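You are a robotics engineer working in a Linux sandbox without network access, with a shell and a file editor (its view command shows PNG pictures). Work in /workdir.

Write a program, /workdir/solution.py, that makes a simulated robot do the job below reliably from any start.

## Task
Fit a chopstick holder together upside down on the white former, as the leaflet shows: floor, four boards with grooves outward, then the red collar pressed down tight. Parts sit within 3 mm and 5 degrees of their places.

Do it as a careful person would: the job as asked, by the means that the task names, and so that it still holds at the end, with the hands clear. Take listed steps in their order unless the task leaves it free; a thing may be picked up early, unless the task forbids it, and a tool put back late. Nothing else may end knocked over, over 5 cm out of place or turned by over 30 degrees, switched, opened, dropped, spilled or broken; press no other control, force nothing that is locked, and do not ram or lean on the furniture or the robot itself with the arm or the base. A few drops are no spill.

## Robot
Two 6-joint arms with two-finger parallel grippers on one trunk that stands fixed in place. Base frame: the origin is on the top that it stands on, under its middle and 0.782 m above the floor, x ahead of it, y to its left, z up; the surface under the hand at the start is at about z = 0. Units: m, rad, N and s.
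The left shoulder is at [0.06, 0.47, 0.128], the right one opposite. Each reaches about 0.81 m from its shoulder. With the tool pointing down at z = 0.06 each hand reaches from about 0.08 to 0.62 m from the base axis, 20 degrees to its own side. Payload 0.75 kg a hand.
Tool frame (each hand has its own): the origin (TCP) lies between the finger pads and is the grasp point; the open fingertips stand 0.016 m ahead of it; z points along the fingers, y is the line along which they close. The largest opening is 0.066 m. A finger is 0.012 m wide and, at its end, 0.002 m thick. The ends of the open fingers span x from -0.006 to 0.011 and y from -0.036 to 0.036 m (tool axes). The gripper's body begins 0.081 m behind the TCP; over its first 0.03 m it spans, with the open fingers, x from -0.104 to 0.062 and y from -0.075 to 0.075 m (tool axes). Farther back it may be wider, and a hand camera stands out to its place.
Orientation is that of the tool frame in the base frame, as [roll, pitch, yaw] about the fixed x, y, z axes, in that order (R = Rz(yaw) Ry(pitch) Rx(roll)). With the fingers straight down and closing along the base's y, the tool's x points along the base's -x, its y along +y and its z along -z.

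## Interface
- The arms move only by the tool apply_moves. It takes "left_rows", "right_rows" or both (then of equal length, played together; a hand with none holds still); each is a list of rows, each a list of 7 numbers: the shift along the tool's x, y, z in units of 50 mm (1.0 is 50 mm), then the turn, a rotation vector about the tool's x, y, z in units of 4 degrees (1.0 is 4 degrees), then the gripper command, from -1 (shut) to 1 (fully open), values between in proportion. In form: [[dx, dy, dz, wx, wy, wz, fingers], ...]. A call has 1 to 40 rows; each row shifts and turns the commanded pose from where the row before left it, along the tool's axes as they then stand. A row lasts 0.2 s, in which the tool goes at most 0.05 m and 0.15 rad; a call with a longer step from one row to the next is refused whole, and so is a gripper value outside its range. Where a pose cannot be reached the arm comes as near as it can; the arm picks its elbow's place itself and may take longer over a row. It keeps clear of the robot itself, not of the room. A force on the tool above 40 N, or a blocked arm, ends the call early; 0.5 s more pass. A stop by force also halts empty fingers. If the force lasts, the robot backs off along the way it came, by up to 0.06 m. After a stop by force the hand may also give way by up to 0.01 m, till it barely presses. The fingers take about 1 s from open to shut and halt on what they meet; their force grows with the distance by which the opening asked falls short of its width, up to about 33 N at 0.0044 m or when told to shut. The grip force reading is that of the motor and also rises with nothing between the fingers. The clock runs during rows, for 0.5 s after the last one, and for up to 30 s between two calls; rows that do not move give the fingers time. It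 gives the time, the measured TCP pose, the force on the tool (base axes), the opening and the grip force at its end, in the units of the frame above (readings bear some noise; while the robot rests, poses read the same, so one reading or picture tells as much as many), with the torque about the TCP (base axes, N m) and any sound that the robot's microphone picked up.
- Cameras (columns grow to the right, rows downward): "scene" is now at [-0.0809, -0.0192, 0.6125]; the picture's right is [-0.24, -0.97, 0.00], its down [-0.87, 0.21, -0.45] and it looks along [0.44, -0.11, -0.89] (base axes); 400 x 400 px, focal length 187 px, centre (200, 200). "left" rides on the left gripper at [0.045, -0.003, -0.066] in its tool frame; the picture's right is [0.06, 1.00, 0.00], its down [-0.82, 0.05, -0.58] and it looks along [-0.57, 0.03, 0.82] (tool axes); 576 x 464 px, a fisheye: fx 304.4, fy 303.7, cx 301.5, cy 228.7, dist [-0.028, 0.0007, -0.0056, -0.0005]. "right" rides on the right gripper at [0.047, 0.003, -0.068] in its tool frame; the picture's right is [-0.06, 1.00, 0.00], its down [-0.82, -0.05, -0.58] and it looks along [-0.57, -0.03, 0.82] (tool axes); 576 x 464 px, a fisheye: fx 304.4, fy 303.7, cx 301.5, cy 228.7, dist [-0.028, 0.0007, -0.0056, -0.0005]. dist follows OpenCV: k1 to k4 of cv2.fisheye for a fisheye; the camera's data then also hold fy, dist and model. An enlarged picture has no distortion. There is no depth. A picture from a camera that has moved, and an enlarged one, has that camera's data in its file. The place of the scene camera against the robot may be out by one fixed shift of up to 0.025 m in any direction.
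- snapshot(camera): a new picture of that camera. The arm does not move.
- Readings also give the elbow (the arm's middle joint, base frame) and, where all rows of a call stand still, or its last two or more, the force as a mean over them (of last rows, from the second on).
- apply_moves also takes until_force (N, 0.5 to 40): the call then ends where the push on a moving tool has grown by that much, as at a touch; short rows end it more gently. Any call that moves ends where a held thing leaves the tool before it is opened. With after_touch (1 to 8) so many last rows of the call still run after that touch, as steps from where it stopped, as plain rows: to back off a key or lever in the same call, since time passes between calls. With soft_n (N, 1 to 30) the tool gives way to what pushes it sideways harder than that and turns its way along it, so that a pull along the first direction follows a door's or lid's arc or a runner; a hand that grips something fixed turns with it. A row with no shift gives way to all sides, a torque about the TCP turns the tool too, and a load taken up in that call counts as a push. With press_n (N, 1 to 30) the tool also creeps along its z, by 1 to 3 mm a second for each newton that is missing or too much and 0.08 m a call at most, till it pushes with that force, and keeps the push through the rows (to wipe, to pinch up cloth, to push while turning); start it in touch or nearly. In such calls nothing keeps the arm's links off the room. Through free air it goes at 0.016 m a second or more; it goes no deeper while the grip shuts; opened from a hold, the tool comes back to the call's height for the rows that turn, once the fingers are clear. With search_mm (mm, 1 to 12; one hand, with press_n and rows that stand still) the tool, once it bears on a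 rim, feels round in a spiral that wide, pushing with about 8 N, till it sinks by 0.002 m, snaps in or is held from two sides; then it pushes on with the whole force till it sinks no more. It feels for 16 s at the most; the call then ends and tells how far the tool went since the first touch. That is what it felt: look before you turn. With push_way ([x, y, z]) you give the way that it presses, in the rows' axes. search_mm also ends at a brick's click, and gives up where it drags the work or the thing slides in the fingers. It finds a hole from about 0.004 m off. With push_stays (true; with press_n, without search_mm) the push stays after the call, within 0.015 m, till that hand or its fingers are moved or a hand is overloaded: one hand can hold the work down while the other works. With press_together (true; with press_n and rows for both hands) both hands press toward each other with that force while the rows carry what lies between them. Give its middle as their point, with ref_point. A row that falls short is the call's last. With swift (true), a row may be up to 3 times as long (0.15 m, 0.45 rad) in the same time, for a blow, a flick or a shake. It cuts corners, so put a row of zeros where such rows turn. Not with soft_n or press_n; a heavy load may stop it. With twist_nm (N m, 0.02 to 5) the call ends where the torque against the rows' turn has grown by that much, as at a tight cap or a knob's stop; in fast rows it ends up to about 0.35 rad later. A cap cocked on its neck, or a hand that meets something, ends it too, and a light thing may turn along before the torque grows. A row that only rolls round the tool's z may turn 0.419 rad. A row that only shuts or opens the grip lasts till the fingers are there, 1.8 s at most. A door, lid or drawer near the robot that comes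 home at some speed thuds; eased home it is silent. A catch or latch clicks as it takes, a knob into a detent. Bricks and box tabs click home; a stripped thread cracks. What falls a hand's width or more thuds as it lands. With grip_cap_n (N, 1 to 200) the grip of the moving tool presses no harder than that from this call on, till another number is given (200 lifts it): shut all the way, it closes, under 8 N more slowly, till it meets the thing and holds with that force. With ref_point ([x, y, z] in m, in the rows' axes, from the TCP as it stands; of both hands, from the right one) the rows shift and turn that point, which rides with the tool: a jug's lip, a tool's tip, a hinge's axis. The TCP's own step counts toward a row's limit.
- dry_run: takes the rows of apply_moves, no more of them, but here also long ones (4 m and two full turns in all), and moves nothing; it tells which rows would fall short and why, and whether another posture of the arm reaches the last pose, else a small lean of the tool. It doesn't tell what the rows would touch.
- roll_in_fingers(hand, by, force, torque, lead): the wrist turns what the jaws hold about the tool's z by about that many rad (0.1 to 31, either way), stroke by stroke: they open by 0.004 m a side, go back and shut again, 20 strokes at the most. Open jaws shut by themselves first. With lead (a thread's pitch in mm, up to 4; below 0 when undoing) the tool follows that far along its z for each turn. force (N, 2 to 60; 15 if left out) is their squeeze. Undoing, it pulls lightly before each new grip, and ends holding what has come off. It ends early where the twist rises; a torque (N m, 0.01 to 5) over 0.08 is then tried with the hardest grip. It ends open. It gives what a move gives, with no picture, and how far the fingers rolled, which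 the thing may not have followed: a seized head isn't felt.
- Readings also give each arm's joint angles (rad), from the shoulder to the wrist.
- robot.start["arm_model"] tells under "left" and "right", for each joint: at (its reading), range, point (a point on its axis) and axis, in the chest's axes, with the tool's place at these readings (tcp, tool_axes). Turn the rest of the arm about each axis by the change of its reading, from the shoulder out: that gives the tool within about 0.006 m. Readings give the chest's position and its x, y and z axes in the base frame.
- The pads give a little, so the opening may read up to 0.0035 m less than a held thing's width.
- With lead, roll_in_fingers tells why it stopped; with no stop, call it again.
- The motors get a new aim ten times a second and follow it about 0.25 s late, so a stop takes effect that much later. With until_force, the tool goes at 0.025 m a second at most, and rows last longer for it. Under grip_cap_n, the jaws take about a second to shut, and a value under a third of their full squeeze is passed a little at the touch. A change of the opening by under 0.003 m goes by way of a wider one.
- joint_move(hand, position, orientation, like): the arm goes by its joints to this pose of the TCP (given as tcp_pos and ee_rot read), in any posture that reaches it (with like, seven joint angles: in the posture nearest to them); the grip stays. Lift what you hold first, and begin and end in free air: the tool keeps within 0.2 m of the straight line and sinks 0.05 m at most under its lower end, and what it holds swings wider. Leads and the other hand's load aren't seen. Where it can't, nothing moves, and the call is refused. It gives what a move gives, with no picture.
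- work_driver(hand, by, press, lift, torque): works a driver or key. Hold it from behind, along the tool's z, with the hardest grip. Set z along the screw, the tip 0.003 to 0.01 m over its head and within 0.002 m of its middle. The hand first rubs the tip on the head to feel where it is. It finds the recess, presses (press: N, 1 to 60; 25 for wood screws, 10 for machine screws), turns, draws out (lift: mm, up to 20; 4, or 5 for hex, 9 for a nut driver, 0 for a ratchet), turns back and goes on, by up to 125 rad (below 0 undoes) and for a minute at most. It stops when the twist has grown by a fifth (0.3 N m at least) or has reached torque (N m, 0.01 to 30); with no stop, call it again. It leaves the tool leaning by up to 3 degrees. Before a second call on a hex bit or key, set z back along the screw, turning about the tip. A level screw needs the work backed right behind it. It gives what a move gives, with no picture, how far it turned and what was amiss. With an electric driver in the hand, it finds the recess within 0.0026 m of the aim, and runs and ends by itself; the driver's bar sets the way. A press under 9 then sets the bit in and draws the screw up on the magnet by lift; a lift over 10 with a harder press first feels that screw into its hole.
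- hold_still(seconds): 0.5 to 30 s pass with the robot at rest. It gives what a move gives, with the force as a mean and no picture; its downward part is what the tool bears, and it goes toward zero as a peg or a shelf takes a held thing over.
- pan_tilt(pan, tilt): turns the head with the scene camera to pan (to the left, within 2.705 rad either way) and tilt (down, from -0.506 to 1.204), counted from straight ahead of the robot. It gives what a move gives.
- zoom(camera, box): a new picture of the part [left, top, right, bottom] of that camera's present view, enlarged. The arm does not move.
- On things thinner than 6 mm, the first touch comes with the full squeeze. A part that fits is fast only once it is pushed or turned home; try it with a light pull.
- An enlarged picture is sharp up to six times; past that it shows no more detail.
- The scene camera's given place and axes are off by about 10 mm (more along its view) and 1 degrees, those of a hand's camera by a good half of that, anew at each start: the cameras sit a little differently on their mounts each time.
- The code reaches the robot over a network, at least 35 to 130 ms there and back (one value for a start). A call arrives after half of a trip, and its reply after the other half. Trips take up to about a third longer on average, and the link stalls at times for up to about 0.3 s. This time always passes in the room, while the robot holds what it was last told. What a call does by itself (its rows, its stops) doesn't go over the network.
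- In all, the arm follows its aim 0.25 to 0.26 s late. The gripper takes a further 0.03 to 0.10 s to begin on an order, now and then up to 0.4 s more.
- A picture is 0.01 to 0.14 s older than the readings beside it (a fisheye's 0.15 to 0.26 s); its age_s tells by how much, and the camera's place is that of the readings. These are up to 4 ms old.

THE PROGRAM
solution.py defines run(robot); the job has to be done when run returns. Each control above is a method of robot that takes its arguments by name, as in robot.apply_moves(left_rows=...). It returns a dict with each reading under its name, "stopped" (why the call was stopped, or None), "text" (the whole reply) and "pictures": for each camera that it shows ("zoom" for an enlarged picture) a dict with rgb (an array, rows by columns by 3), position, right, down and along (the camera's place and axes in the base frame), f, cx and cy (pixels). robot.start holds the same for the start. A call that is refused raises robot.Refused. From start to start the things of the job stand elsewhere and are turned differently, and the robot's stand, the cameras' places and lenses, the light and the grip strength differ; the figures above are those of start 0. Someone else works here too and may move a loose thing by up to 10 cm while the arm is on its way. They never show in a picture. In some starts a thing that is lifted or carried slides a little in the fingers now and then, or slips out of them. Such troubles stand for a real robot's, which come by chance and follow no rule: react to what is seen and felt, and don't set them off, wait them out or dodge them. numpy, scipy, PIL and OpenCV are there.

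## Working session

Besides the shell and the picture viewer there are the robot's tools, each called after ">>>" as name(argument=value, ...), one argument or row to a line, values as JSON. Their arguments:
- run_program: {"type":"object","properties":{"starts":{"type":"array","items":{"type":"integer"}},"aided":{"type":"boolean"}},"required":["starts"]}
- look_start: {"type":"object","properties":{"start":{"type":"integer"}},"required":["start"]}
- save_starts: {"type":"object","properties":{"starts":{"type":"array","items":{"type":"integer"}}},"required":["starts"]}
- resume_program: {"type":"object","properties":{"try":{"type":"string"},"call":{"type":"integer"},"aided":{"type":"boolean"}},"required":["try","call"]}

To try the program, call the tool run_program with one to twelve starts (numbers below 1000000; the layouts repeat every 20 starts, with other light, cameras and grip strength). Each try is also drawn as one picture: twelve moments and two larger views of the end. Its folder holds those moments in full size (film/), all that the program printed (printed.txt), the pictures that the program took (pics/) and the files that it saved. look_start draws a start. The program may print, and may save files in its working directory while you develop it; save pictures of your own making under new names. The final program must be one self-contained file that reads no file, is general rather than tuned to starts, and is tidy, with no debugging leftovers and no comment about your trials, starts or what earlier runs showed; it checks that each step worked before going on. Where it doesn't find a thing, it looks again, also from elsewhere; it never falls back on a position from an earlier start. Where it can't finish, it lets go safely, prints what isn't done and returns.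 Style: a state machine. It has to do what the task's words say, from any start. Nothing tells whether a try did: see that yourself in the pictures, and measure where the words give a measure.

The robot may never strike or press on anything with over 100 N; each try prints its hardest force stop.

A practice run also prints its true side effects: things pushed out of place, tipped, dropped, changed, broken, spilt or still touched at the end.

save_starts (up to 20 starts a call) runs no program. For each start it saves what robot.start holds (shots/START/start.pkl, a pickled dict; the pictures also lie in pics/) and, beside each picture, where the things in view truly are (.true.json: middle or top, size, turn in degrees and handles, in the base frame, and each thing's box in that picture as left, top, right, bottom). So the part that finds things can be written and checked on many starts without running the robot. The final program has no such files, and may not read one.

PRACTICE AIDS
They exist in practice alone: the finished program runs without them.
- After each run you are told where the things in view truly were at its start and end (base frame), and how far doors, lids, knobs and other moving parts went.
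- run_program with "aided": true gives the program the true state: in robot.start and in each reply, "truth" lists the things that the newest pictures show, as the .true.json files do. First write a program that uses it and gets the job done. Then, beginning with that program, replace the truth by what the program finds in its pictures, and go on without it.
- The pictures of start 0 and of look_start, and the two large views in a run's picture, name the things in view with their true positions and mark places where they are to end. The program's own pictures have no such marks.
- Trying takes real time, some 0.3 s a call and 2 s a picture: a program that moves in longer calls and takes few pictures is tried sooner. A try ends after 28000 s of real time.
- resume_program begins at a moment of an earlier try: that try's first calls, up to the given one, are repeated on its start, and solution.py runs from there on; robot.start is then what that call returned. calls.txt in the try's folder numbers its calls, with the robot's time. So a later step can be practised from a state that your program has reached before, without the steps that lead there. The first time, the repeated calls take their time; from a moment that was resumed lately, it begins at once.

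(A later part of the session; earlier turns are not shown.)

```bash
        return T @ inv(self.load.in_hand)

    def carry(self, *poses, **options):
        self.move(*map(self.holding, poses), **options)

    def bring(self, T, points):
        """Carry the load to a pose nearby, with care for these points of it."""
        self.carry(T, step=8 * MM)
        self.settle(self.holding(T), apply(self.load.in_hand, points), 0.6 * MM)


'''+s[b:]
s=s.replace('''DOWN = pose(np.diag([-1.0, 1.0, -1.0]))
''','''DOWN = pose(np.diag([-1.0, 1.0, -1.0]))
CLEAR_HEIGHT = 0.15
''')
open(p,'w').write(s)
EOF
rm src/60_job.py
cat > src/60_parts.py <<'EOF'


# ---------------------------------------------------------------- where parts rest, belong and are held

def fingers_at(point, lean, camera_side=1):
    """The tool with its fingertips at a point (mm), leaning toward +x, its camera on side +x or -x."""
    return (shift(*np.array(point) * MM) @ turn("y", lean * DEG) @ turn("z", np.pi * (camera_side > 0))
            @ DOWN @ shift(*-FINGERTIP))


@dataclass(eq=False)
class Hold:
    """A way to grip a part: the tool's pose in its frame and its width there."""
    tool: np.ndarray
    width: float
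    can_place: bool = True
    behind: bool = False

    @property
    def opening(self):
        return min(WIDEST, self.width + 22 * MM)


@dataclass(eq=False)
class Kind:
    """A kind of part: the yaws that leave it the same, its usual and its odd rests, each hand's holds."""
    shape: Shape
    symmetry: int
    usual_rests: list
    odd_rests: list
    holds: dict

    @property
    def is_board(self):
        return self.symmetry == 1


@dataclass(eq=False)
class Loose:
    """A part that is not in its place yet."""
    kind: Kind
    pose: np.ndarray
    odd: bool


@dataclass(eq=False)
class Load:
    """A part in a hand: its pose there, where it was taken, and where it is to change grips."""
    shape: Shape
    hold: Hold
    in_hand: np.ndarray
    origin: np.ndarray
    stage: np.ndarray = None


@dataclass(eq=False)
class Step:
    """A place on the former, and where the part in it was last seen (both in the former's frame)."""
    name: str
    kind: Kind
    seat: np.ndarray
    seen: np.ndarray = None
    pushes: int = 0

    @property
    def miss(self):
        """The twist from the seat to the part, about the part's middle."""
        middle = shift(*self.kind.shape.middle)
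        return to_twist(inv(self.seat @ middle) @ self.seen @ middle)

    @property
    def seated(self):
        return self.seen is not None and norm(self.miss[:3]) < 3 * MM and norm(self.miss[3:]) < 5 * DEG


def board_kind(shape):
    def holds(options):
        half = shape.points[:, 1].max()
        return [Hold(turn("z", np.pi * behind) @ fingers_at((x, 0, z), lean, side),
                     2 * (half - TAPER * z * MM), lean < 10 and not behind, behind)
                for x, z, lean, side in options for behind in (False, True)]

    from_above = [(1.5, 105, 4, 1)]
    leans = [(62, -1), (80, -1), (45, -1), (62, 1), (90, 1), (100, -1), (45, 1), (110, 1), (120, -1)]
    right = holds(from_above + [(-2.9 + 5 * abs(np.cos(lean * DEG)), z, lean, side)
                                for z in (96, 75, 108) for lean, side in leans])
    left = holds([(-5, 73, 62, -1)] + [(-2.9 + 5 * abs(np.cos(lean * DEG)), 75, lean, side)
                                       for lean, side in leans])
    odd = [shift(z=z) @ turn("y", side * lean * DEG) for side in (1, -1)
           for lean, z in ((90, 0.009), (70, 0.009), (45, 0.009), (20, 0.012), (108, 0.04))]
    return Kind(shape, 1, [shift(z=TRAY_TOP)], odd, {"right": right, "left": left})


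def flat_kind(shape, symmetry, level, holds):
    odd = [shift(z=0.005), shift(z=FORMER_TOP + 0.005)]
    odd += [shift(z=0.025) @ turn(axis, tilt * DEG) for tilt in (25, -25, 55, -55)
            for axis in ("y", "x")[:4 // symmetry]]
    return Kind(shape, symmetry, [shift(z=level)], odd, {"right": holds})


FLOOR_KIND = flat_kind(FLOOR, 4, PEDESTAL_TOP, [
    Hold(fingers_at((x, 0, 5 * np.sin(lean * DEG) - 1.2), lean), 48 * MM)
    for x in (0, 14) for lean in (20, 35, 8, 48)])
COLLAR_KIND = flat_kind(COLLAR, 2, TRAY_TOP, [
    Hold(fingers_at((x, 0, 3), lean), 21.6 * MM) for x, lean in ((61, 0), (60, 20), (64, -15))])
NARROW_KIND = board_kind(NARROW)
WIDE_KIND = board_kind(WIDE)

BOARD_ENDS = np.array([[0, 0, 0], [0, 0, 0.1]])
COLLAR_BOTTOM = 62 * MM


def beside_former(azimuth, radius, z=PLATE_TOP):
    """An upright board in the former's frame, grooves outward."""
    return turn("z", azimuth) @ shift(radius, 0, z)


def leaflet_steps():
    boards = [("right narrow", NARROW_KIND, 270), ("left narrow", NARROW_KIND, 90),
              ("near wide", WIDE_KIND, 180), ("far wide", WIDE_KIND, 360)]
    return ([Step("floor", FLOOR_KIND, shift(z=FORMER_TOP) @ turn("z", -np.pi / 2))]
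            + [Step(f"{name} board", kind, beside_former(azimuth * DEG, 32.3 * MM) @ turn("y", -TAPER))
               for name, kind, azimuth in boards]
            + [Step("collar", COLLAR_KIND, shift(z=COLLAR_BOTTOM) @ turn("z", -np.pi / 2))])
EOF
cat > src/70_job.py <<'EOF'


# ---------------------------------------------------------------- the job

PARKED = {"left": shift(0.27, 0.40, 0.27) @ DOWN, "right": shift(0.30, -0.50, 0.27) @ DOWN}
BENCH_SPOTS = [(0.29, y, 0.03) for y in (0.13, -0.13, -0.37)]
CALIBRATION_VIEWS = {  # distance from the former; yaw, lean and side lean of the tool in degrees
    "right": [(0.13, 0, 0, 0), (0.11, 90, 10, 0), (0.11, 180, 0, 0), (0.13, 0, 30, 0), (0.13, 0, 0, 35),
              (0.11, -90, 0, 0)],
    "left": [(0.20, -70, 45, 0), (0.23, -90, 55, 0), (0.22, 0, 10, -50), (0.25, 135, -62, 0)]}
MOST_TROUBLES = 14
PRESS_FORCE = 25


class State(Enum):
    CALIBRATE = auto()
    SURVEY = auto()
    PICK = auto()
    HAND_OVER = auto()
    STAND_UP = auto()
    PLACE_FLOOR = auto()
    PLACE_BOARD = auto()
    PLACE_COLLAR = auto()
    REVIEW = auto()
    LEAN_BOARD = auto()
    PRESS_COLLAR = auto()
    RECOVER = auto()
    FINISH = auto()
    END = auto()


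class Job:
    """Each state is the method of its name, which returns the next state or raises Trouble."""

    def __init__(self, robot):
        self.rig = Rig(robot)
        self.left, self.right = self.arms = [self.rig.arms[hand] for hand in HANDS]
        self.faults = (Trouble, robot.Refused)
        self.steps = leaflet_steps()
        self.boards, self.collar = self.steps[1:-1], self.steps[-1]
        self.former = None
        self.calibrated = set()
        self.loose, self.racks, self.tried_holds = [], [], []
        self.dropped = False
        self.troubles = self.retries = 0

    def run(self):
        state = State.CALIBRATE
        while state is not State.END:
            try:
                state = getattr(self, state.name.lower())()
            except self.faults as trouble:
                print(f"Trouble in {state.name}: {trouble}")
                self.troubles += 1
                state = State.RECOVER if self.troubles <= MOST_TROUBLES else State.FINISH

    # ------------------------------------------------------------ what is known

    @property
    def step(self):
        """The first place on the former that is still empty."""
        return next((step for step in self.steps if step.seen is None), None)

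    def assembly(self, former=None, but=None):
        """The former and the parts on it, as (shape, pose)."""
        former = self.former if former is None else former
        return [(FORMER, former)] + [(step.kind.shape, former @ step.seen) for step in self.steps
                                     if step.seen is not None and step is not but]

    def obstacles(self, but=None):
        return (self.assembly() + [(TRUNK, np.eye(4))] + [(RACK, T) for T in self.racks]
                + [(part.kind.shape, part.pose) for part in self.loose if part is not but])

    # ------------------------------------------------------------ looking

    def park(self, *arms):
        for arm in arms:
            if arm.off(PARKED[arm.name], HAND.points) > 0.03:
                arm.travel(PARKED[arm.name])

    def hand_view(self, arm, points, margin=0.1):
        return self.rig.mask_fingers(self.rig.look(arm.name, points, margin))

    def view_from_above(self, arm, eye, points):
        """A picture from this place, looking down between the open fingers; None if out of reach."""
        mount = self.rig.calibration.mount(arm.name)[:3, 3]
        goals = [shift(*eye) @ turn("z", yaw_of(self.former) + k * np.pi / 2) @ turn("y", 20 * DEG)
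                 @ DOWN @ shift(*-mount) for k in range(4)]
        goals = [goal for goal in goals if arm.reaches(goal)]
        if not goals:
            return None
        arm.fingers = WIDEST
        arm.travel(min(goals, key=lambda goal: abs(arm.joints_for(goal) - arm.joints)[5]))
        return self.hand_view(arm, points, 0.03)

    def bench_views(self):
        """Sets of pictures of the bench: from the head first, then from the hands."""
        self.park(*self.arms)
        yield [self.rig.look("scene", spot, 0.31) for spot in BENCH_SPOTS]
        for arm, side in ((self.right, -1), (self.left, 1)):
            spots = [np.array([x, side * y, 0]) for x in (0.22, 0.38) for y in (0.07, 0.27)]
            views = [self.view_from_above(arm, spot + (0, 0, 0.32), spot + square(170, 0)) for spot in spots]
            self.park(arm)
            yield [view for view in views if view]

    def find_former(self):
        self.park(*self.arms)
        for spot in sorted(BENCH_SPOTS, key=lambda spot: abs(spot[1] - BENCH_SPOTS[1][1])):
            view = self.rig.look("scene", spot, 0.31)
            for T in view.scan(FORMER, np.eye(4), np.arange(-45, 45, 10) * DEG):
                parts = self.assembly(T)[1:]
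                fit = view.find(FORMER, T, spread(6, [1, 1, 6]), parts)
                if fit.support > 0.75:
                    view = self.rig.look("scene", apply(fit.pose, FORMER.points), 0.02)
                    fit = view.find(FORMER, fit.pose, spread(4, 1.5), parts)
                    self.former = shift(*fit.pose[:2, 3]) @ turn("z", yaw_of(fit.pose))
                    return fit
        raise Trouble("the former is not to be seen")

    def looks_like(self, kind, fit):
        """Whether the colours inside the outline suit this kind of part."""
        if kind is COLLAR_KIND:
            red, green, _ = np.median(fit.view.colours(apply(fit.pose, square(39, 18))), axis=0)
            return red > 1.55 * green
        if kind is FLOOR_KIND:
            face = fit.view.colours(apply(fit.pose, np.r_[circle(9, 5), circle(17, 5)])).mean(1)
            hole = fit.view.colours(apply(fit.pose, circle(2, 5))).mean(1)
            tone = np.median(face)
            return np.mean(np.abs(face - tone) < 0.15 * tone) > 0.8 and np.abs(hole - tone).max() > 0.2 * tone
        return True

    def right_way_round(self, kind, fit):
        """The fitted pose, with a board's grooves on the side where the picture has them."""
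        T, half_turn = fit.pose, turn("z", np.pi)
        if not kind.is_board:
            return T
        if apply(inv(T), fit.view.pose[:3, 3])[0] < 0:
            T = T @ half_turn
        return T if fit.view.shows_lines(kind.shape, T, self.assembly()) else T @ half_turn

    def is_known(self, shape, T):
        middle = apply(T, shape.middle)
        return any(norm(apply(P, other.middle) - middle) < 20 * MM for other, P in self.obstacles()
                   if other is not FORMER)

    def search(self, kind, view, rests):
        """Note the parts of this kind that the picture shows resting in one of these ways."""
        shape, usual = kind.shape, rests is kind.usual_rests
        sigma = spread([5, 5, 2], [1, 1, 7]) if usual else spread(7, 9)
        yaws = np.arange(0, 360 / kind.symmetry, 9 if kind is COLLAR_KIND or not usual else 15) * DEG
        guesses = [T for rest in rests for T in view.scan(shape, rest, yaws, 6 if usual else 3)]
        fits = [view.find(shape, T, sigma) for T in guesses if not self.is_known(shape, T)]
        for fit in sorted(fits, key=lambda fit: -fit.support)[:5]:
            if fit.support < 0.62 or self.is_known(shape, fit.pose) or not self.looks_like(kind, fit):
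                continue
            close = view
            if view.camera == "scene":
                close = self.rig.look("scene", apply(fit.pose, shape.points), 0.03)
            others = self.obstacles()
            fit = close.find(shape, fit.pose, spread(2, 2) if usual else spread(6, 4), others)
            rival = {NARROW: WIDE, WIDE: NARROW}.get(shape)
            if fit.support < 0.72 or rival and close.find(
                    rival, fit.pose, spread(5, 3), others).support > fit.support:
                continue
            T = self.right_way_round(kind, fit)
            odd = tilt_of(T) > 8 * DEG or abs(T[2, 3] - kind.usual_rests[0][2, 3]) > 10 * MM
            self.loose.append(Loose(kind, T, odd))
            if kind.is_board and not odd and apart(T, self.former) > 0.08:
                self.racks = [P for P in self.racks if apart(P, T) > 0.02] + [T]

    def sight(self, arm, shape, T, sigma, others):
        fit = self.hand_view(arm, apply(T, shape.points)).find(shape, T, sigma, others)
        if fit.support < 0.62:
            raise Trouble("the part is not where it was")
        return fit

    def measure_load(self, arm, view=None):
        """See how the part sits in the fingers now."""
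        load = arm.load
        view = view or self.hand_view(arm, apply(arm.load_pose, load.shape.points))
        tool, pinch = self.rig.tool_in(view), apply(inv(load.in_hand), FINGERTIP)
        fits = [view.find(load.shape, tool @ load.in_hand, sigma, self.assembly(), pinch)
                for sigma in (spread(1, 1.5), spread([4, 1, 4], [3, 7, 3]))]
        fit = fits[fits[1].support > fits[0].support + 0.03]
        if fit.support < 0.55:
            raise Trouble("the part is not where it was in the fingers")
        load.in_hand = inv(tool) @ fit.pose

    def locate(self, arm):
        """The former as this hand sees it now; the load is measured in the same picture."""
        points = np.r_[apply(arm.load_pose, arm.load.shape.points),
                       apply(self.former, np.r_[square(47, 22), square(25, 114)])]
        view = self.hand_view(arm, points, 0.05)
        self.measure_load(arm, view)
        fit = view.find(FORMER, self.former, spread(1.5, [0.3, 0.3, 0.6]),
                        self.assembly()[1:] + [(arm.load.shape, arm.load_pose)])
        if fit.support < 0.5:
            raise Trouble("the former is not where it was")
        return fit.pose

    # ------------------------------------------------------------ gripping and setting down

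    def stages(self, arm, hold):
        """Upright poses at which the right hand could take over a board that is held like this."""
        if arm is self.left:
            places = [shift(x, y, z) @ turn("z", yaw * DEG) for z in (0.055, 0.1) for yaw in (140, 165, 115)
                      for x, y in ((0.21, 0), (0.21, -0.04), (0.25, 0))]
        else:
            places = [self.former @ beside_former(azimuth * DEG, 57 * MM) for azimuth in (270, 180)]
        return [T @ turn("z", np.pi * hold.behind) for T in places]

    def stage_for(self, arm, part, hold):
        others, top = self.obstacles(part), part.kind.holds["right"][hold.behind].tool
        if arm is self.left and HAND.gap(hold.tool, [(HAND, top)]) < 3 * MM:
            return None
        for T in self.stages(arm, hold):
            above = shift(z=0.04) @ T
            if (arm.reaches(T @ hold.tool, above @ hold.tool) and self.right.reaches(T @ top, above @ top)
                    and HAND.gap(T @ hold.tool, others) > 5 * MM and self.is_off_bench(T @ hold.tool)
                    and (arm is self.right or part.kind.shape.gap(T, others) > 15 * MM)):
                return T
        return None

    @staticmethod
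    def is_off_bench(tool):
        return apply(tool, np.concatenate(HAND.pieces[2:]))[:, 2].min() > 0.02

    def ways_to_take(self, part):
        """The grips that an arm can get on the part without touching anything else, best first."""
        kind, others = part.kind, self.obstacles(part)
        for hand, holds in kind.holds.items():
            arm = self.rig.arms[hand]
            poses = [part.pose @ turn("z", 2 * np.pi * k / kind.symmetry) for k in range(kind.symmetry)]
            poses.sort(key=lambda T: abs(wrap(yaw_of(T) + 110 * DEG)))
            for hold, T in ((hold, T) for hold in holds for T in poses):
                tool = T @ hold.tool
                above = [shift(z=z) @ tool for z in (0, 0.015, 0.03, 0.05)]
                lowest = apply(T, np.concatenate(kind.shape.pieces))[:, 2].min()
                if (not arm.reaches(*above) or tool[2, 2] > -0.35 or abs(tool[2, 1]) > 0.6
                        or apply(tool, FINGERTIP)[2] < lowest - 1 * MM or not self.is_off_bench(tool)):
                    continue
                body = hand_shape(hold.opening)
                if any(body.gap(P, others) < -0.5 * MM for P in above):
                    continue
                stage = None if hold.can_place else self.stage_for(arm, part, hold)
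                if hold.can_place or stage is not None:
                    yield arm, hold, T, stage

    def take(self, arm, kind, T, hold, others, odd=False):
        """Come down on the part by sight and grip it."""
        shape = kind.shape
        top = apply(T, shape.points)[:, 2].max()
        depth = np.clip(top - apply(T @ hold.tool, FINGERTIP)[2], 0, 0.015 if odd else 0.05)
        away = -(T @ hold.tool)[:3, 2] if odd else np.array([0, 0, 1.0])
        arm.fingers = hold.opening
        arm.travel(shift(z=0.035) @ shift(*away * (depth + 0.01)) @ T @ hold.tool)
        fit = self.sight(arm, shape, T, spread(7, 6 if odd else 2.5), others)
        if not np.allclose(self.right_way_round(kind, fit), fit.pose):
            raise Trouble("the board's grooves are on its other side")
        for _ in range(3):
            goal = shift(*away * (depth + 0.008)) @ fit.pose @ hold.tool
            arm.move(shift(z=max(0, arm.pose[2, 3] - goal[2, 3])) @ goal, goal, step=12 * MM)
            arm.settle(goal)
            fit = self.sight(arm, shape, fit.pose, spread(2, 1.5), others)
            if arm.off(shift(*away * (depth + 0.008)) @ fit.pose @ hold.tool, [FINGERTIP]) < 2 * MM:
                break
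        arm.move(fit.pose @ hold.tool, step=6 * MM)
        arm.settle(fit.pose @ hold.tool, tries=4)
        T = self.sight(arm, shape, fit.pose, spread(2, 1.5), others).pose
        if apart(arm.pose, T @ hold.tool) > 3.5 * MM:
            raise Trouble("the fingers did not get round the part")
        in_hand = inv(arm.pose) @ T
        arm.grip(0)
        if not -4.5 * MM < arm.opening - hold.width < 2.5 * MM:
            arm.grip(hold.opening)
            raise Trouble("the fingers did not shut on the part")
        arm.load = Load(shape, hold, in_hand, T)

    @staticmethod
    def let_go(arm):
        arm.grip(arm.load.hold.opening)
        arm.load = None
        arm.rise(0.03, 8 * MM)

    def align(self, arm, place, points):
        """Bring the load to a place in the former's frame by sight; returns the former as last seen."""
        former = self.locate(arm)
        for allowed in (0.9, 1.1, 1.4, 1.8, 2.2):
            arm.bring(former @ place, points)
            former = self.locate(arm)
            if arm.off(arm.holding(former @ place), apply(arm.load.in_hand, points)) < allowed * MM:
                return former
        raise Trouble("the part would not line up with its place")

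    def set_upright(self, arm, place, outward):
        """Stand the board on the former's plate and let go once it is seen to be down and plumb."""
        former = self.align(arm, shift(*outward * 1.5 * MM) @ place @ shift(z=0.014), BOARD_ENDS)
        for slack in (1, 1, 1.3, 1.6, 2):
            arm.bring(former @ shift(*outward * 0.5 * MM) @ place @ shift(z=0.004), BOARD_ENDS)
            arm.carry(former @ place @ shift(z=-2.5 * MM), step=2 * MM)
            former = self.locate(arm)
            miss = to_twist(inv(former @ place) @ arm.load_pose)
            if (np.abs(miss) < slack * spread([2, 1.2, 1.5], [1, 0.9, 2])).all():
                seen = inv(former) @ arm.load_pose
                self.let_go(arm)
                return seen
        raise Trouble("the board would not stand")

    def next_for_load(self):
        if self.left.load:
            return State.HAND_OVER
        if not self.right.load.hold.can_place:
            return State.STAND_UP
        return {FLOOR: State.PLACE_FLOOR, COLLAR: State.PLACE_COLLAR}.get(self.right.load.shape,
                                                                          State.PLACE_BOARD)

    # ------------------------------------------------------------ the states

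    def calibrate(self):
        rig, calibration = self.rig, self.rig.calibration
        fit = self.find_former()
        if not self.calibrated:
            calibration.set_former(self.former)
            rig.learn("former", fit)
        for arm in (arm for arm in (self.right, self.left) if arm not in self.calibrated):
            count = 0
            for distance, yaw, lean, side in CALIBRATION_VIEWS[arm.name]:
                goal = arm.raised(shift(*apply(self.former, (0, 0, 0.08))) @ turn("z", yaw * DEG)
                                  @ turn("x", side * DEG) @ turn("y", -lean * DEG) @ DOWN
                                  @ shift(0.04, 0, -distance))
                if not arm.reaches(goal):
                    continue
                arm.travel(goal)
                fingers = finger_shape(arm.opening)
                view = rig.look(arm.name, np.r_[apply(self.former, FORMER.points),
                                                apply(goal, fingers.points)], 0.12)
                if count < 2:
                    fit = view.find(fingers, rig.tool_in(view), spread(7, 1))
                    if fit.support > 0.75:
                        rig.learn("fingers", fit)
                rig.mask_fingers(view)
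                guesses = view.scan(FORMER, np.eye(4), yaw_of(self.former) + np.arange(-12, 13, 6) * DEG, 2)
                fit = best(view.find(FORMER, T, spread(7, [3, 3, 4])) for T in guesses + [self.former])
                if fit.support > 0.75:
                    rig.learn("former", fit)
                    self.former, count = calibration.former, count + 1
            if count < 2:
                raise Trouble(f"the {arm.name} hand's camera does not see the former")
            self.calibrated.add(arm)
            self.park(arm)
        return State.SURVEY

    def survey(self):
        """Find the loose parts; if the next one is missing, look harder and from elsewhere."""
        needed = [step.kind for step in self.steps if step.seen is None]
        self.loose = []

        def missing(kind):
            return needed.count(kind) - sum(part.kind is kind for part in self.loose)

        for views in self.bench_views():
            for kind, view in ((kind, view) for kind in dict.fromkeys(needed) for view in views):
                if missing(kind) > 0:
                    self.search(kind, view, kind.usual_rests)
            for view in views:
                if missing(needed[0]) > 0:
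                    self.search(needed[0], view, needed[0].odd_rests)
            if missing(needed[0]) <= 0:
                break
        if not any(part.kind is needed[0] for part in self.loose):
            raise Trouble(f"the {self.step.name} is not to be seen")
        return State.PICK

    def pick(self):
        parts = sorted((part for part in self.loose if part.kind is self.step.kind),
                       key=lambda part: (not part.odd, apart(part.pose, self.former) > 0.08, part.pose[1, 3]))
        if not parts:
            return State.SURVEY
        ways = [(part, *way) for part in parts for _, way in zip(range(3), self.ways_to_take(part))]
        if not ways:
            raise Trouble(f"no hand can get a grip on the {self.step.name}")
        part, arm, hold, T, stage = min(ways, key=lambda way: sum(
            np.allclose(way[3] @ way[2].tool, tool, atol=0.1) and apart(way[3] @ way[2].tool, tool) < 0.008
            for tool in self.tried_holds) // (1 if way[0].odd else 2))
        self.tried_holds.append(T @ hold.tool)
        self.park(*(other for other in self.arms if other is not arm))
        self.take(arm, part.kind, T, hold, self.obstacles(part), part.odd)
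        self.loose.remove(part)
        arm.load.stage, self.retries, self.dropped = stage, 0, False
        self.tried_holds.pop()
        arm.rise(0.045, 8 * MM)
        self.measure_load(arm)
        return self.next_for_load()

    def hand_over(self):
        left, kind = self.left, self.step.kind
        goal, others = left.holding(left.load.stage), self.obstacles()
        if tilt_of(left.load_pose) < 10 * DEG and all(
                min(HAND.gap(T, others), kind.shape.gap(T @ left.load.in_hand, others)) > 10 * MM
                for T in left.line(left.pose, goal, 0.015)):
            left.move(goal)
        else:
            left.travel(goal)
        self.measure_load(left)
        if tilt_of(left.load_pose) > 3 * DEG:
            left.carry(left.load.stage)
        hold = kind.holds["right"][left.load.hold.behind]
        self.take(self.right, kind, left.load_pose, hold, [(finger_shape(left.opening), left.pose)])
        left.grip(WIDEST)
        left.load = None
        left.move(left.pose @ shift(z=-0.05), step=10 * MM)
        left.move(shift(y=0.08, z=0.04) @ left.pose)
        self.park(left)
        self.measure_load(self.right)
        return self.next_for_load()

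    def stand_up(self):
        """Stand a board that is held the wrong way on the former's ledge, to take it anew."""
        arm, kind = self.right, self.step.kind
        stage = self.stage_for(arm, Loose(kind, arm.load_pose, True), arm.load.hold)
        if stage is None:
            raise Trouble("there is no room to stand the board up")
        place = inv(self.former) @ stage
        outward = np.r_[place[:2, 3], 0] / norm(place[:2, 3])
        arm.travel(arm.holding(self.former @ shift(*outward * 0.01) @ place @ shift(z=0.025)))
        self.loose.append(Loose(kind, self.former @ self.set_upright(arm, place, outward), False))
        return State.PICK

    def place_floor(self):
        arm, step = self.right, self.step
        arm.travel(arm.holding(self.former @ shift(z=0.03) @ step.seat))
        former = self.align(arm, shift(z=0.009) @ step.seat, [(0, 0, 0)])
        arm.carry(former @ step.seat, step=3 * MM)
        seen = inv(self.locate(arm)) @ arm.load_pose
        if norm(seen[:2, 3]) > 1.8 * MM:
            raise Trouble("the floor's hole is not over the pin")
        self.let_go(arm)
        step.seen = step.seat
        return State.REVIEW

    def place_board(self):
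        """Carry the board round the former to its side and stand it in the slot."""
        arm, step = self.right, self.step
        held = inv(self.former) @ arm.load_pose
        begin, end = ((np.arctan2(T[1, 3], T[0, 3]) - np.pi / 4) % (2 * np.pi) + np.pi / 4
                      for T in (held, step.seat))
        begin = np.clip(begin, 80 * DEG, 380 * DEG)
        orbit = [self.former @ beside_former(azimuth, 0.095, 0.05) @ turn("y", -14 * DEG)
                 for azimuth in np.linspace(begin, end, int(abs(begin - end) / 0.22) + 2)]
        place = beside_former(end, 32.7 * MM) @ turn("y", -0.6 * DEG)
        arm.carry(pose(arm.load_pose[:3, :3], orbit[0][:3, 3]), *orbit)
        self.measure_load(arm)
        arm.carry(self.former @ place @ shift(0.012, 0, 0.024), step=10 * MM)
        step.seen = self.set_upright(arm, place, np.array([np.cos(end), np.sin(end), 0]))
        return State.REVIEW

    def place_collar(self):
        """Hook one corner over the boards that stand out most, draw them in, level out and slide down."""
        arm, step = self.right, self.collar
        out = sum(board.miss[4] * board.seat[:3, 0] for board in self.boards)
        x, y = np.where(out[:2] + (-0.5 * DEG, 0.5 * DEG) > 0, 1, -1)

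        def at(offset, z, dip):
            return (shift(x * offset * MM, y * offset * MM, z * MM)
                    @ from_twist(np.array([0, 0, 0, -y, x, 0]) * dip * DEG) @ pose(step.seat[:3, :3]))

        arm.travel(arm.holding(self.former @ at(0, 158, 0)))
        former = self.align(arm, at(6, 148, 9), [(0, 0, 0)])
        arm.bring(former @ at(6, 135, 9), [(0, 0, 0)])
        arm.carry(former @ at(-4, 135, 9), former @ at(-3.5, 128, 4), step=2 * MM)
        for place in (at(-2, 122, 0), at(0, 110, 0), at(0, 85, 0), at(0, 67, 0)):
            arm.carry(former @ place, step=3 * MM)
            former = self.locate(arm)
            seen = inv(former) @ arm.load_pose
            if seen[2, 3] > place[2, 3] + 5 * MM or tilt_of(seen) > 5 * DEG:
                raise Trouble("the collar caught on a board")
        arm.carry(former @ step.seat, step=2 * MM)
        self.let_go(arm)
        step.seen = step.seat
        return State.REVIEW

    def review(self):
        """Look down on the former and see where each part is; that decides what comes next."""
        view = self.view_from_above(self.right, apply(self.former, (0, 0, 0.268)),
                                    apply(self.former, square(58, 130)))
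        fit = view and view.find(FORMER, self.former, spread(1.5, [0.2, 0.2, 0.6]), self.assembly()[1:])
        if not fit or fit.support < 0.45:
            raise Trouble("the former is not where it was")
        self.former_seen = former = fit.pose
        for step in [step for step in self.steps if step.seen is not None or step is self.step and self.dropped]:
            shape, others = step.kind.shape, self.assembly(former, but=step)
            if step.kind.is_board:
                fit = best(view.find(shape, former @ step.seat @ turn("y", lean * DEG),
                                     spread([0.4, 1.5, 1], [0.5, 2, 0.7]), others, (0, 0, 0))
                           for lean in (0, 3, 9, 15, 21))
            else:
                sigma = spread([0.7, 0.7, 3], 2) if step is self.collar else spread(0.6, [1, 1, 3])
                fit = view.find(shape, former @ step.seat, sigma, others)
            if fit.support > 0.62:
                self.dropped = self.dropped and step.seen is not None
                step.seen = inv(former) @ fit.pose
            else:
                step.seen, step.pushes, self.dropped = None, 0, True
        if self.dropped:
            return State.SURVEY
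        if self.collar.seen is None:
            return State.LEAN_BOARD if self.board_to_lean() else State.PICK
        if self.collar.pushes == 0 or not self.collar.seated and self.collar.pushes < 4:
            return State.PRESS_COLLAR
        return State.FINISH

    def board_to_lean(self):
        """A board that was just set, has tipped outward, or stands upright opposite another."""
        for board, opposite in zip(self.boards, (self.boards[k] for k in (1, 0, 3, 2))):
            if board.seen is None or board.miss[4] < 1.5 * DEG:
                continue
            both = opposite.seen is not None and opposite.miss[4] > 1.5 * DEG
            if board.pushes < (6 if board.miss[4] > 4.5 * DEG else 3 if both else 1):
                return board
        return None

    def lean_board(self):
        """Push the board against the former with shut fingertips, and leave it slowly."""
        arm, board = self.right, self.board_to_lean()
        board.pushes += 1

        def at(lean):
            edge = apply(self.former_seen @ board.seat @ turn("y", lean), (BOARD_THICKNESS / 2, 0, 0.109))
            return shift(*edge) @ turn("z", yaw_of(self.former @ board.seat)) @ fingers_at((7.9, 0, -8), 0)

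        lean = board.miss[4]
        arm.grip(0.5 * MM)
        arm.travel(at(lean + 5 * DEG))
        arm.settle(at(lean + 5 * DEG), within=1 * MM)
        arm.move(*map(at, np.linspace(lean + 2 * DEG, -0.8 * DEG, 4)), step=1 * MM, rest=2)
        arm.move(at(1.3 * DEG), step=0.25 * MM)
        arm.move(at(5 * DEG), step=0.7 * MM)
        arm.move(shift(z=0.04) @ at(8 * DEG))
        return State.REVIEW

    def press_collar(self):
        """Straddle the boards with the open fingers and press on both sides of the collar at once."""
        arm, collar = self.right, self.collar
        yaw = (270, 180)[collar.pushes % 2] * DEG
        collar.pushes += 1
        touch = (self.former_seen @ shift(z=collar.seen[2, 3] + COLLAR_HEIGHT) @ turn("z", yaw)
                 @ fingers_at((0, 0, 0), 0))
        arm.travel(shift(z=0.06) @ touch)
        arm.settle(shift(z=0.06) @ touch)
        arm.move(shift(z=0.006) @ touch, step=6 * MM, rest=3)
        idle = arm.reading("ft_force")[2]
        for _ in range(16):
            arm.send([shift(z=-z * MM) @ arm.aim for z in (1.5, 3)], rest=3)
            if arm.reading("ft_force")[2] - idle > PRESS_FORCE:
                break
        arm.send(arm.line(arm.aim, arm.read_pose(), 5 * MM))
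        arm.move(shift(z=0.07) @ touch, step=6 * MM)
        return State.REVIEW

    def recover(self):
        """Find out what the hands still hold, get them into free air, and go on from there."""
        for arm in self.arms:
            if arm.load and arm.opening < arm.load.hold.width - 8 * MM:
                arm.load, self.dropped = None, True
        if self.left.load and self.right.load:
            self.left.grip(WIDEST)
            self.left.load = None
        self.retries += 1
        for arm in (self.right, self.left):
            if not arm.load:
                if arm is self.left and self.right.load:
                    arm.move(arm.pose @ shift(z=-0.05), step=10 * MM)
                self.park(arm)
                arm.grip(WIDEST)
        if len(self.calibrated) < 2:
            return State.CALIBRATE
        for arm in (arm for arm in self.arms if arm.load):
            if self.retries > 2:
                self.put_down(arm)
                break
            arm.rise(0.03, 5 * MM)
            self.measure_load(arm)
            return self.next_for_load()
        self.find_former()
        self.loose = []
        return State.REVIEW

    def put_down(self, arm):
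        """Put the load back where it was taken; a board that was passed over goes on the ledge."""
        load = arm.load
        self.retries = 0
        place = load.origin
        if arm is self.right and load.shape in (NARROW, WIDE) and tilt_of(place) < 30 * DEG:
            place = self.stages(arm, load.hold)[0]
        arm.travel(arm.holding(shift(z=0.03) @ place))
        arm.bring(shift(z=0.022) @ place, [(0, 0, 0)])
        arm.carry(place, step=4 * MM)
        self.let_go(arm)

    def finish(self):
        for arm in (self.right, self.left):
            for action in (self.put_down, self.let_go, self.park, self.park):
                try:
                    if arm.load or action == self.park:
                        action(arm)
                except self.faults as trouble:
                    print(f"Trouble while clearing the {arm.name} hand: {trouble}")
        undone = [step.name for step in self.steps if not step.seated]
        print(f"Not in place: {', '.join(undone)}." if undone else "The holder is fitted together.")
        return State.END


def run(robot):
    Job(robot).run()
EOF
python3 - <<'EOF'
p='/workdir/dev/hooks.py'; s=open(p).read()
s=s.replace("    r=_send(self,*a,**k); st=self.rig.state\n","""    try: r=_send(self,*a,**k)
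    except Trouble:
        print('    ! call',self.rig.robot._n,self.name,'at',sh(self.pose),[l for l in self.rig.state['text'].split('\\n') if not l.startswith(('t:','left_','right_','chest','head'))]); raise
    st=self.rig.state
    if self.rig.tag=='press_collar': print('    press z %.1f aim %.1f'%(apply(self.pose,FINGERTIP)[2]*1e3,(self.aim[2,3]-self.read_pose()[2,3])*1e3),self.reading('ft_force'),self.opening)
""")
s=s.replace("_run=run\n",'''def _wrap_state(name):
    f=getattr(Job,name)
    def g(self):
        self.rig.tag=name; print('>>',name,self.step.name if self.step else '','call',self.rig.robot._n,'pic',len(_LOG),'t',self.rig.state['t'])
        try: return f(self)
        finally:
            if name=='review': print('   REVIEW',' '.join('[%.1f %.1f %.1f|%.1f %.1f %.1f]'%(*(s.miss[:3]*1e3),*np.degrees(s.miss[3:])) for s in self.steps if s.seen is not None))
            if name=='survey': print('   LOOSE',[(_name(p.kind.shape),sh(p.pose),bool(p.odd)) for p in self.loose])
    setattr(Job,name,g)
for _s in State:
    if _s is not State.END: _wrap_state(_s.name.lower())
_ml=Job.measure_load
def _ml2(self,arm,*a):
    A=arm.load.in_hand; _ml(self,arm,*a); B=arm.load.in_hand
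    d=apply(inv(B),FINGERTIP)-apply(inv(A),FINGERTIP); r=to_twist(inv(A)@B)[3:]
    if norm(d)>2.5e-3 or norm(r)>2.5*DEG: print('   SLID',_name(arm.load.shape),'pic',len(_LOG)-1,d*1e3,np.degrees(r),'tips now',apply(inv(B),FINGERTIP)*1e3)
Job.measure_load=_ml2
_loc=Job.locate
def _loc2(self,arm):
    F=_loc(self,arm); print('    = held vs seat',sh(inv(F@self.step.seat)@arm.load_pose),arm.reading('ft_force')); return F
Job.locate=_loc2
_run=run
''')
open(p,'w').write(s)
EOF
cat > tools/sum.sh <<'EOF'
#!/bin/bash
# sum.sh RUNPREFIX : short account of each try
for d in /workdir/runs/$1*; do echo "== $(basename $d): $(grep '^>>' $d/out.txt | awk '{printf "%s ", $2}' | sed 's/place_//g; s/review/r/g; s/lean_board/L/g; s/hand_over/H/g; s/calibrate/C/g; s/survey/S/g; s/pick/P/g;s/press_collar/press/g;s/recover/REC/g')"
grep -E 'Trouble|SLID|^    !|INJECT|Not in place|fitted together' $d/out.txt | cut -c1-${2:-170}; grep REVIEW $d/out.txt | tail -1; tail -1 $d/out.txt; done
EOF
chmod +x tools/sum.sh; bash tools/build.sh dev/hooks.py && time python3 -c "import solution"
```

```text
1632 solution.py
real	0m0.760s
user	0m0.595s
sys	0m0.112s
```

>>> run_program(
  starts=[2,7,19],
  aided=true,
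)

```text
start 2: the program crashed; ended at 135 s after 72 calls; force stops 0; side effects: holder floor is still touched; picture: runs/012_start2/film.png
truly, at the start (base frame, m): narrow side board middle [0.23, 0.092, 0.068], turned -84.0 degrees; narrow side board middle [0.385, -0.34, 0.068], turned -92.0 degrees; wide side board middle [0.389, 0.108, 0.068], turned -84.0 degrees; wide side board middle [0.31, 0.1, 0.068], turned -84.0 degrees; floor piece middle [0.265, 0.0, 0.028], turned -84.0 degrees; clamping collar middle [0.238, -0.398, 0.018], turned 82.0 degrees; gluing former middle [0.325, -0.15, 0.06], turned -90.0 degrees; rough wooden holder middle [0.285, 0.27, 0.032], turned -160.0 degrees; rough wooden holder middle [0.37, 0.29, 0.032], turned -162.0 degrees; parts board middle [0.31, 0.055, 0.014], turned -84.0 degrees; rough wooden holder middle [0.455, 0.315, 0.032], turned -157.0 degrees; holder leaflet middle [0.601, -0.072, 0.133], turned -83.0 degrees; parts board middle [0.3, -0.372, 0.014], turned -92.0 degrees; rough wooden holder middle [0.58, 0.25, 0.059], turned -62.0 degrees; rough wooden holder middle [0.35, 0.44, 0.032], turned -110.0 degrees; rough wooden holder middle [0.525, -0.381, 0.059], turned -82.0 degrees
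truly, at the end (base frame, m): narrow side board middle [0.23, 0.092, 0.068], turned -84.0 degrees; narrow side board middle [0.385, -0.34, 0.068], turned -92.0 degrees; wide side board middle [0.389, 0.108, 0.068], turned -84.0 degrees; wide side board middle [0.31, 0.1, 0.068], turned -84.0 degrees; floor piece middle [0.267, 0.0, 0.067], turned -85.0 degrees; clamping collar middle [0.238, -0.398, 0.018], turned 82.0 degrees; parts board middle [0.31, 0.055, 0.014], turned -84.0 degrees; gluing former middle [0.325, -0.15, 0.06], turned -90.0 degrees; rough wooden holder middle [0.35, 0.44, 0.032], turned -110.0 degrees; rough wooden holder middle [0.285, 0.27, 0.032], turned -160.0 degrees; rough wooden holder middle [0.37, 0.29, 0.032], turned -162.0 degrees; hand brush middle [0.32, 0.63, 0.039], turned -82.0 degrees; rough wooden holder middle [0.455, 0.315, 0.032], turned -157.0 degrees; holder leaflet middle [0.601, -0.072, 0.133], turned -83.0 degrees; parts board middle [0.3, -0.372, 0.014], turned -92.0 degrees; rough wooden holder middle [0.58, 0.25, 0.059], turned -62.0 degrees
truly, parts that move: grinder switch slides from 0 (shut) to 12 (open) mm: -0 at the start, -0 to -0 on the way, -0 at the end; sanding pad turns from 0 (shut) to 360 (open) degrees: -0 at the start, -0 to -0 on the way, -0 at the end
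Traceback (most recent call last):
  File "solution.py", line 1630, in run
    try: _run(robot)
         ~~~~^^^^^^^
  File "solution.py", line 1557, in run
    Job(robot).run()
    ~~~~~~~~~~~~~~^^
  File "solution.py", line 994, in run
    state = getattr(self, state.name.lower())()
  File "solution.py", line 1609, in g
    try: return f(self)
                ~^^^^^^
  File "solution.py", line 1335, in pick
    self.measure_load(arm)
    ~~~~~~~~~~~~~~~~~^^^^^
  File "solution.py", line 1618, in _ml2
    A=arm.load.in_hand; _ml(self,arm,*a); B=arm.load.in_hand
                        ~~~^^^^^^^^^^^^^
  File "solution.py", line 1127, in measure_load
    fit = fits[fits[1].support > fits[0].support + 0.03]
          ~~~~^^^^^^^^^^^^^^^^^^^^^^^^^^^^^^^^^^^^^^^^^^
TypeError: list indices must be integers or slices, not numpy.bool

start 7: the program crashed; ended at 131 s after 77 calls; force stops 0; side effects: holder floor is still touched; picture: runs/012_start7/film.png
truly, at the start (base frame, m): narrow side board middle [0.239, 0.216, 0.068], turned -95.0 degrees; narrow side board middle [0.381, -0.238, 0.068], turned -79.0 degrees; wide side board middle [0.399, 0.201, 0.068], turned -95.0 degrees; wide side board middle [0.319, 0.209, 0.068], turned -95.0 degrees; floor piece middle [0.256, 0.119, 0.028], turned -95.0 degrees; clamping collar middle [0.234, -0.321, 0.018], turned -141.0 degrees; grinder switch middle [0.448, -0.496, 0.068], slid to -0.0 (shut 0.0, open 0.012); angle grinder middle [0.414, -0.487, 0.034], turned -4.0 degrees; speed dial middle [0.339, -0.518, 0.025], turned to 90.0 degrees (shut 0.0, open 180.0); sanding pad middle [0.535, -0.432, 0.049], turned to -0.0 degrees (shut 0.0, open 360.0); mounted sanding disc middle [0.535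, -0.422, 0.05], turned -4.0 degrees; rough wooden holder middle [0.525, -0.281, 0.059], turned -82.0 degrees; parts board middle [0.305, -0.289, 0.014], turned -79.0 degrees; worn sanding disc middle [0.557, -0.612, -0.021], turned -90.0 degrees; rough wooden holder middle [0.285, 0.37, 0.032], turned -160.0 degrees; rough wooden holder middle [0.37, 0.39, 0.032], turned -162.0 degrees
truly, at the end (base frame, m): narrow side board middle [0.239, 0.216, 0.068], turned -95.0 degrees; narrow side board middle [0.381, -0.238, 0.068], turned -79.0 degrees; wide side board middle [0.399, 0.201, 0.068], turned -95.0 degrees; wide side board middle [0.319, 0.209, 0.068], turned -95.0 degrees; floor piece middle [0.257, 0.116, 0.056], turned -95.0 degrees; clamping collar middle [0.234, -0.321, 0.018], turned -141.0 degrees; parts board middle [0.31, 0.165, 0.014], turned -95.0 degrees; gluing former middle [0.325, -0.05, 0.06], turned -90.0 degrees; rough wooden holder middle [0.285, 0.37, 0.032], turned -160.0 degrees; rough wooden holder middle [0.37, 0.39, 0.032], turned -162.0 degrees; rough wooden holder middle [0.35, 0.54, 0.032], turned -110.0 degrees; rough wooden holder middle [0.455, 0.415, 0.032], turned -157.0 degrees; holder leaflet middle [0.604, 0.004, 0.133], turned -92.0 degrees; hand brush middle [0.32, 0.73, 0.039], turned -82.0 degrees; rough wooden holder middle [0.58, 0.35, 0.059], turned -62.0 degrees; wood chip middle [0.54, 0.494, 0.004], turned 108.0 degrees
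truly, parts that move: grinder switch slides from 0 (shut) to 12 (open) mm: -0 at the start, -0 to -0 on the way, -0 at the end; speed dial turns from 0 (shut) to 180 (open) degrees: 90 at the start, 90 to 90 on the way, 90 at the end; sanding pad turns from 0 (shut) to 360 (open) degrees: -0 at the start, -0 to -0 on the way, -0 at the end
Traceback (most recent call last):
  File "solution.py", line 1630, in run
    try: _run(robot)
         ~~~~^^^^^^^
  File "solution.py", line 1557, in run
    Job(robot).run()
    ~~~~~~~~~~~~~~^^
  File "solution.py", line 994, in run
    state = getattr(self, state.name.lower())()
  File "solution.py", line 1609, in g
    try: return f(self)
                ~^^^^^^
  File "solution.py", line 1335, in pick
    self.measure_load(arm)
    ~~~~~~~~~~~~~~~~~^^^^^
  File "solution.py", line 1618, in _ml2
    A=arm.load.in_hand; _ml(self,arm,*a); B=arm.load.in_hand
                        ~~~^^^^^^^^^^^^^
  File "solution.py", line 1127, in measure_load
    fit = fits[fits[1].support > fits[0].support + 0.03]
          ~~~~^^^^^^^^^^^^^^^^^^^^^^^^^^^^^^^^^^^^^^^^^^
TypeError: list indices must be integers or slices, not numpy.bool

start 19: the program crashed; ended at 108 s after 65 calls; force stops 0; side effects: holder floor is still touched; picture: runs/012_start19/film.png
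truly, at the start (base frame, m): narrow side board middle [0.304, 0.053, 0.068], turned -93.0 degrees; narrow side board middle [0.426, -0.359, 0.068], turned -87.0 degrees; wide side board middle [0.464, 0.043, 0.068], turned -93.0 degrees; wide side board middle [0.384, 0.048, 0.068], turned -93.0 degrees; floor piece middle [0.324, -0.044, 0.028], turned -93.0 degrees; clamping collar middle [0.264, -0.466, 0.018], turned -124.0 degrees; gluing former middle [0.325, -0.2, 0.06], turned -90.0 degrees; parts board middle [0.377, 0.003, 0.014], turned -93.0 degrees; rough wooden holder middle [0.285, 0.22, 0.032], turned -160.0 degrees; rough wooden holder middle [0.37, 0.24, 0.032], turned -162.0 degrees; rough wooden holder middle [0.455, 0.265, 0.032], turned -157.0 degrees; rough wooden holder middle [0.58, 0.2, 0.059], turned -62.0 degrees; parts board middle [0.343, -0.398, 0.014], turned -87.0 degrees; holder leaflet middle [0.624, -0.148, 0.133], turned -92.0 degrees; rough wooden holder middle [0.35, 0.39, 0.032], turned -110.0 degrees; rough wooden holder middle [0.525, -0.431, 0.059], turned -82.0 degrees
truly, at the end (base frame, m): narrow side board middle [0.304, 0.053, 0.068], turned -93.0 degrees; narrow side board middle [0.426, -0.359, 0.068], turned -87.0 degrees; wide side board middle [0.464, 0.043, 0.068], turned -93.0 degrees; wide side board middle [0.384, 0.048, 0.068], turned -93.0 degrees; floor piece middle [0.323, -0.046, 0.07], turned -92.0 degrees; clamping collar middle [0.264, -0.466, 0.018], turned -124.0 degrees; parts board middle [0.377, 0.003, 0.014], turned -93.0 degrees; gluing former middle [0.325, -0.2, 0.06], turned -90.0 degrees; rough wooden holder middle [0.35, 0.39, 0.032], turned -110.0 degrees; hand brush middle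 [0.32, 0.58, 0.039], turned -82.0 degrees; rough wooden holder middle [0.285, 0.22, 0.032], turned -160.0 degrees; rough wooden holder middle [0.37, 0.24, 0.032], turned -162.0 degrees; holder leaflet middle [0.624, -0.148, 0.133], turned -92.0 degrees; rough wooden holder middle [0.455, 0.265, 0.032], turned -157.0 degrees; rough wooden holder middle [0.58, 0.2, 0.059], turned -62.0 degrees; parts board middle [0.343, -0.398, 0.014], turned -87.0 degrees
truly, parts that move: grinder switch slides from 0 (shut) to 12 (open) mm: -0 at the start, -0 to -0 on the way, -0 at the end; sanding pad turns from 0 (shut) to 360 (open) degrees: -0 at the start, -0 to -0 on the way, -0 at the end
Traceback (most recent call last):
  File "solution.py", line 1630, in run
    try: _run(robot)
         ~~~~^^^^^^^
  File "solution.py", line 1557, in run
    Job(robot).run()
    ~~~~~~~~~~~~~~^^
  File "solution.py", line 994, in run
    state = getattr(self, state.name.lower())()
  File "solution.py", line 1609, in g
    try: return f(self)
                ~^^^^^^
  File "solution.py", line 1335, in pick
    self.measure_load(arm)
    ~~~~~~~~~~~~~~~~~^^^^^
  File "solution.py", line 1618, in _ml2
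    A=arm.load.in_hand; _ml(self,arm,*a); B=arm.load.in_hand
                        ~~~^^^^^^^^^^^^^
  File "solution.py", line 1127, in measure_load
    fit = fits[fits[1].support > fits[0].support + 0.03]
          ~~~~^^^^^^^^^^^^^^^^^^^^^^^^^^^^^^^^^^^^^^^^^^
TypeError: list indices must be integers or slices, not numpy.bool
```

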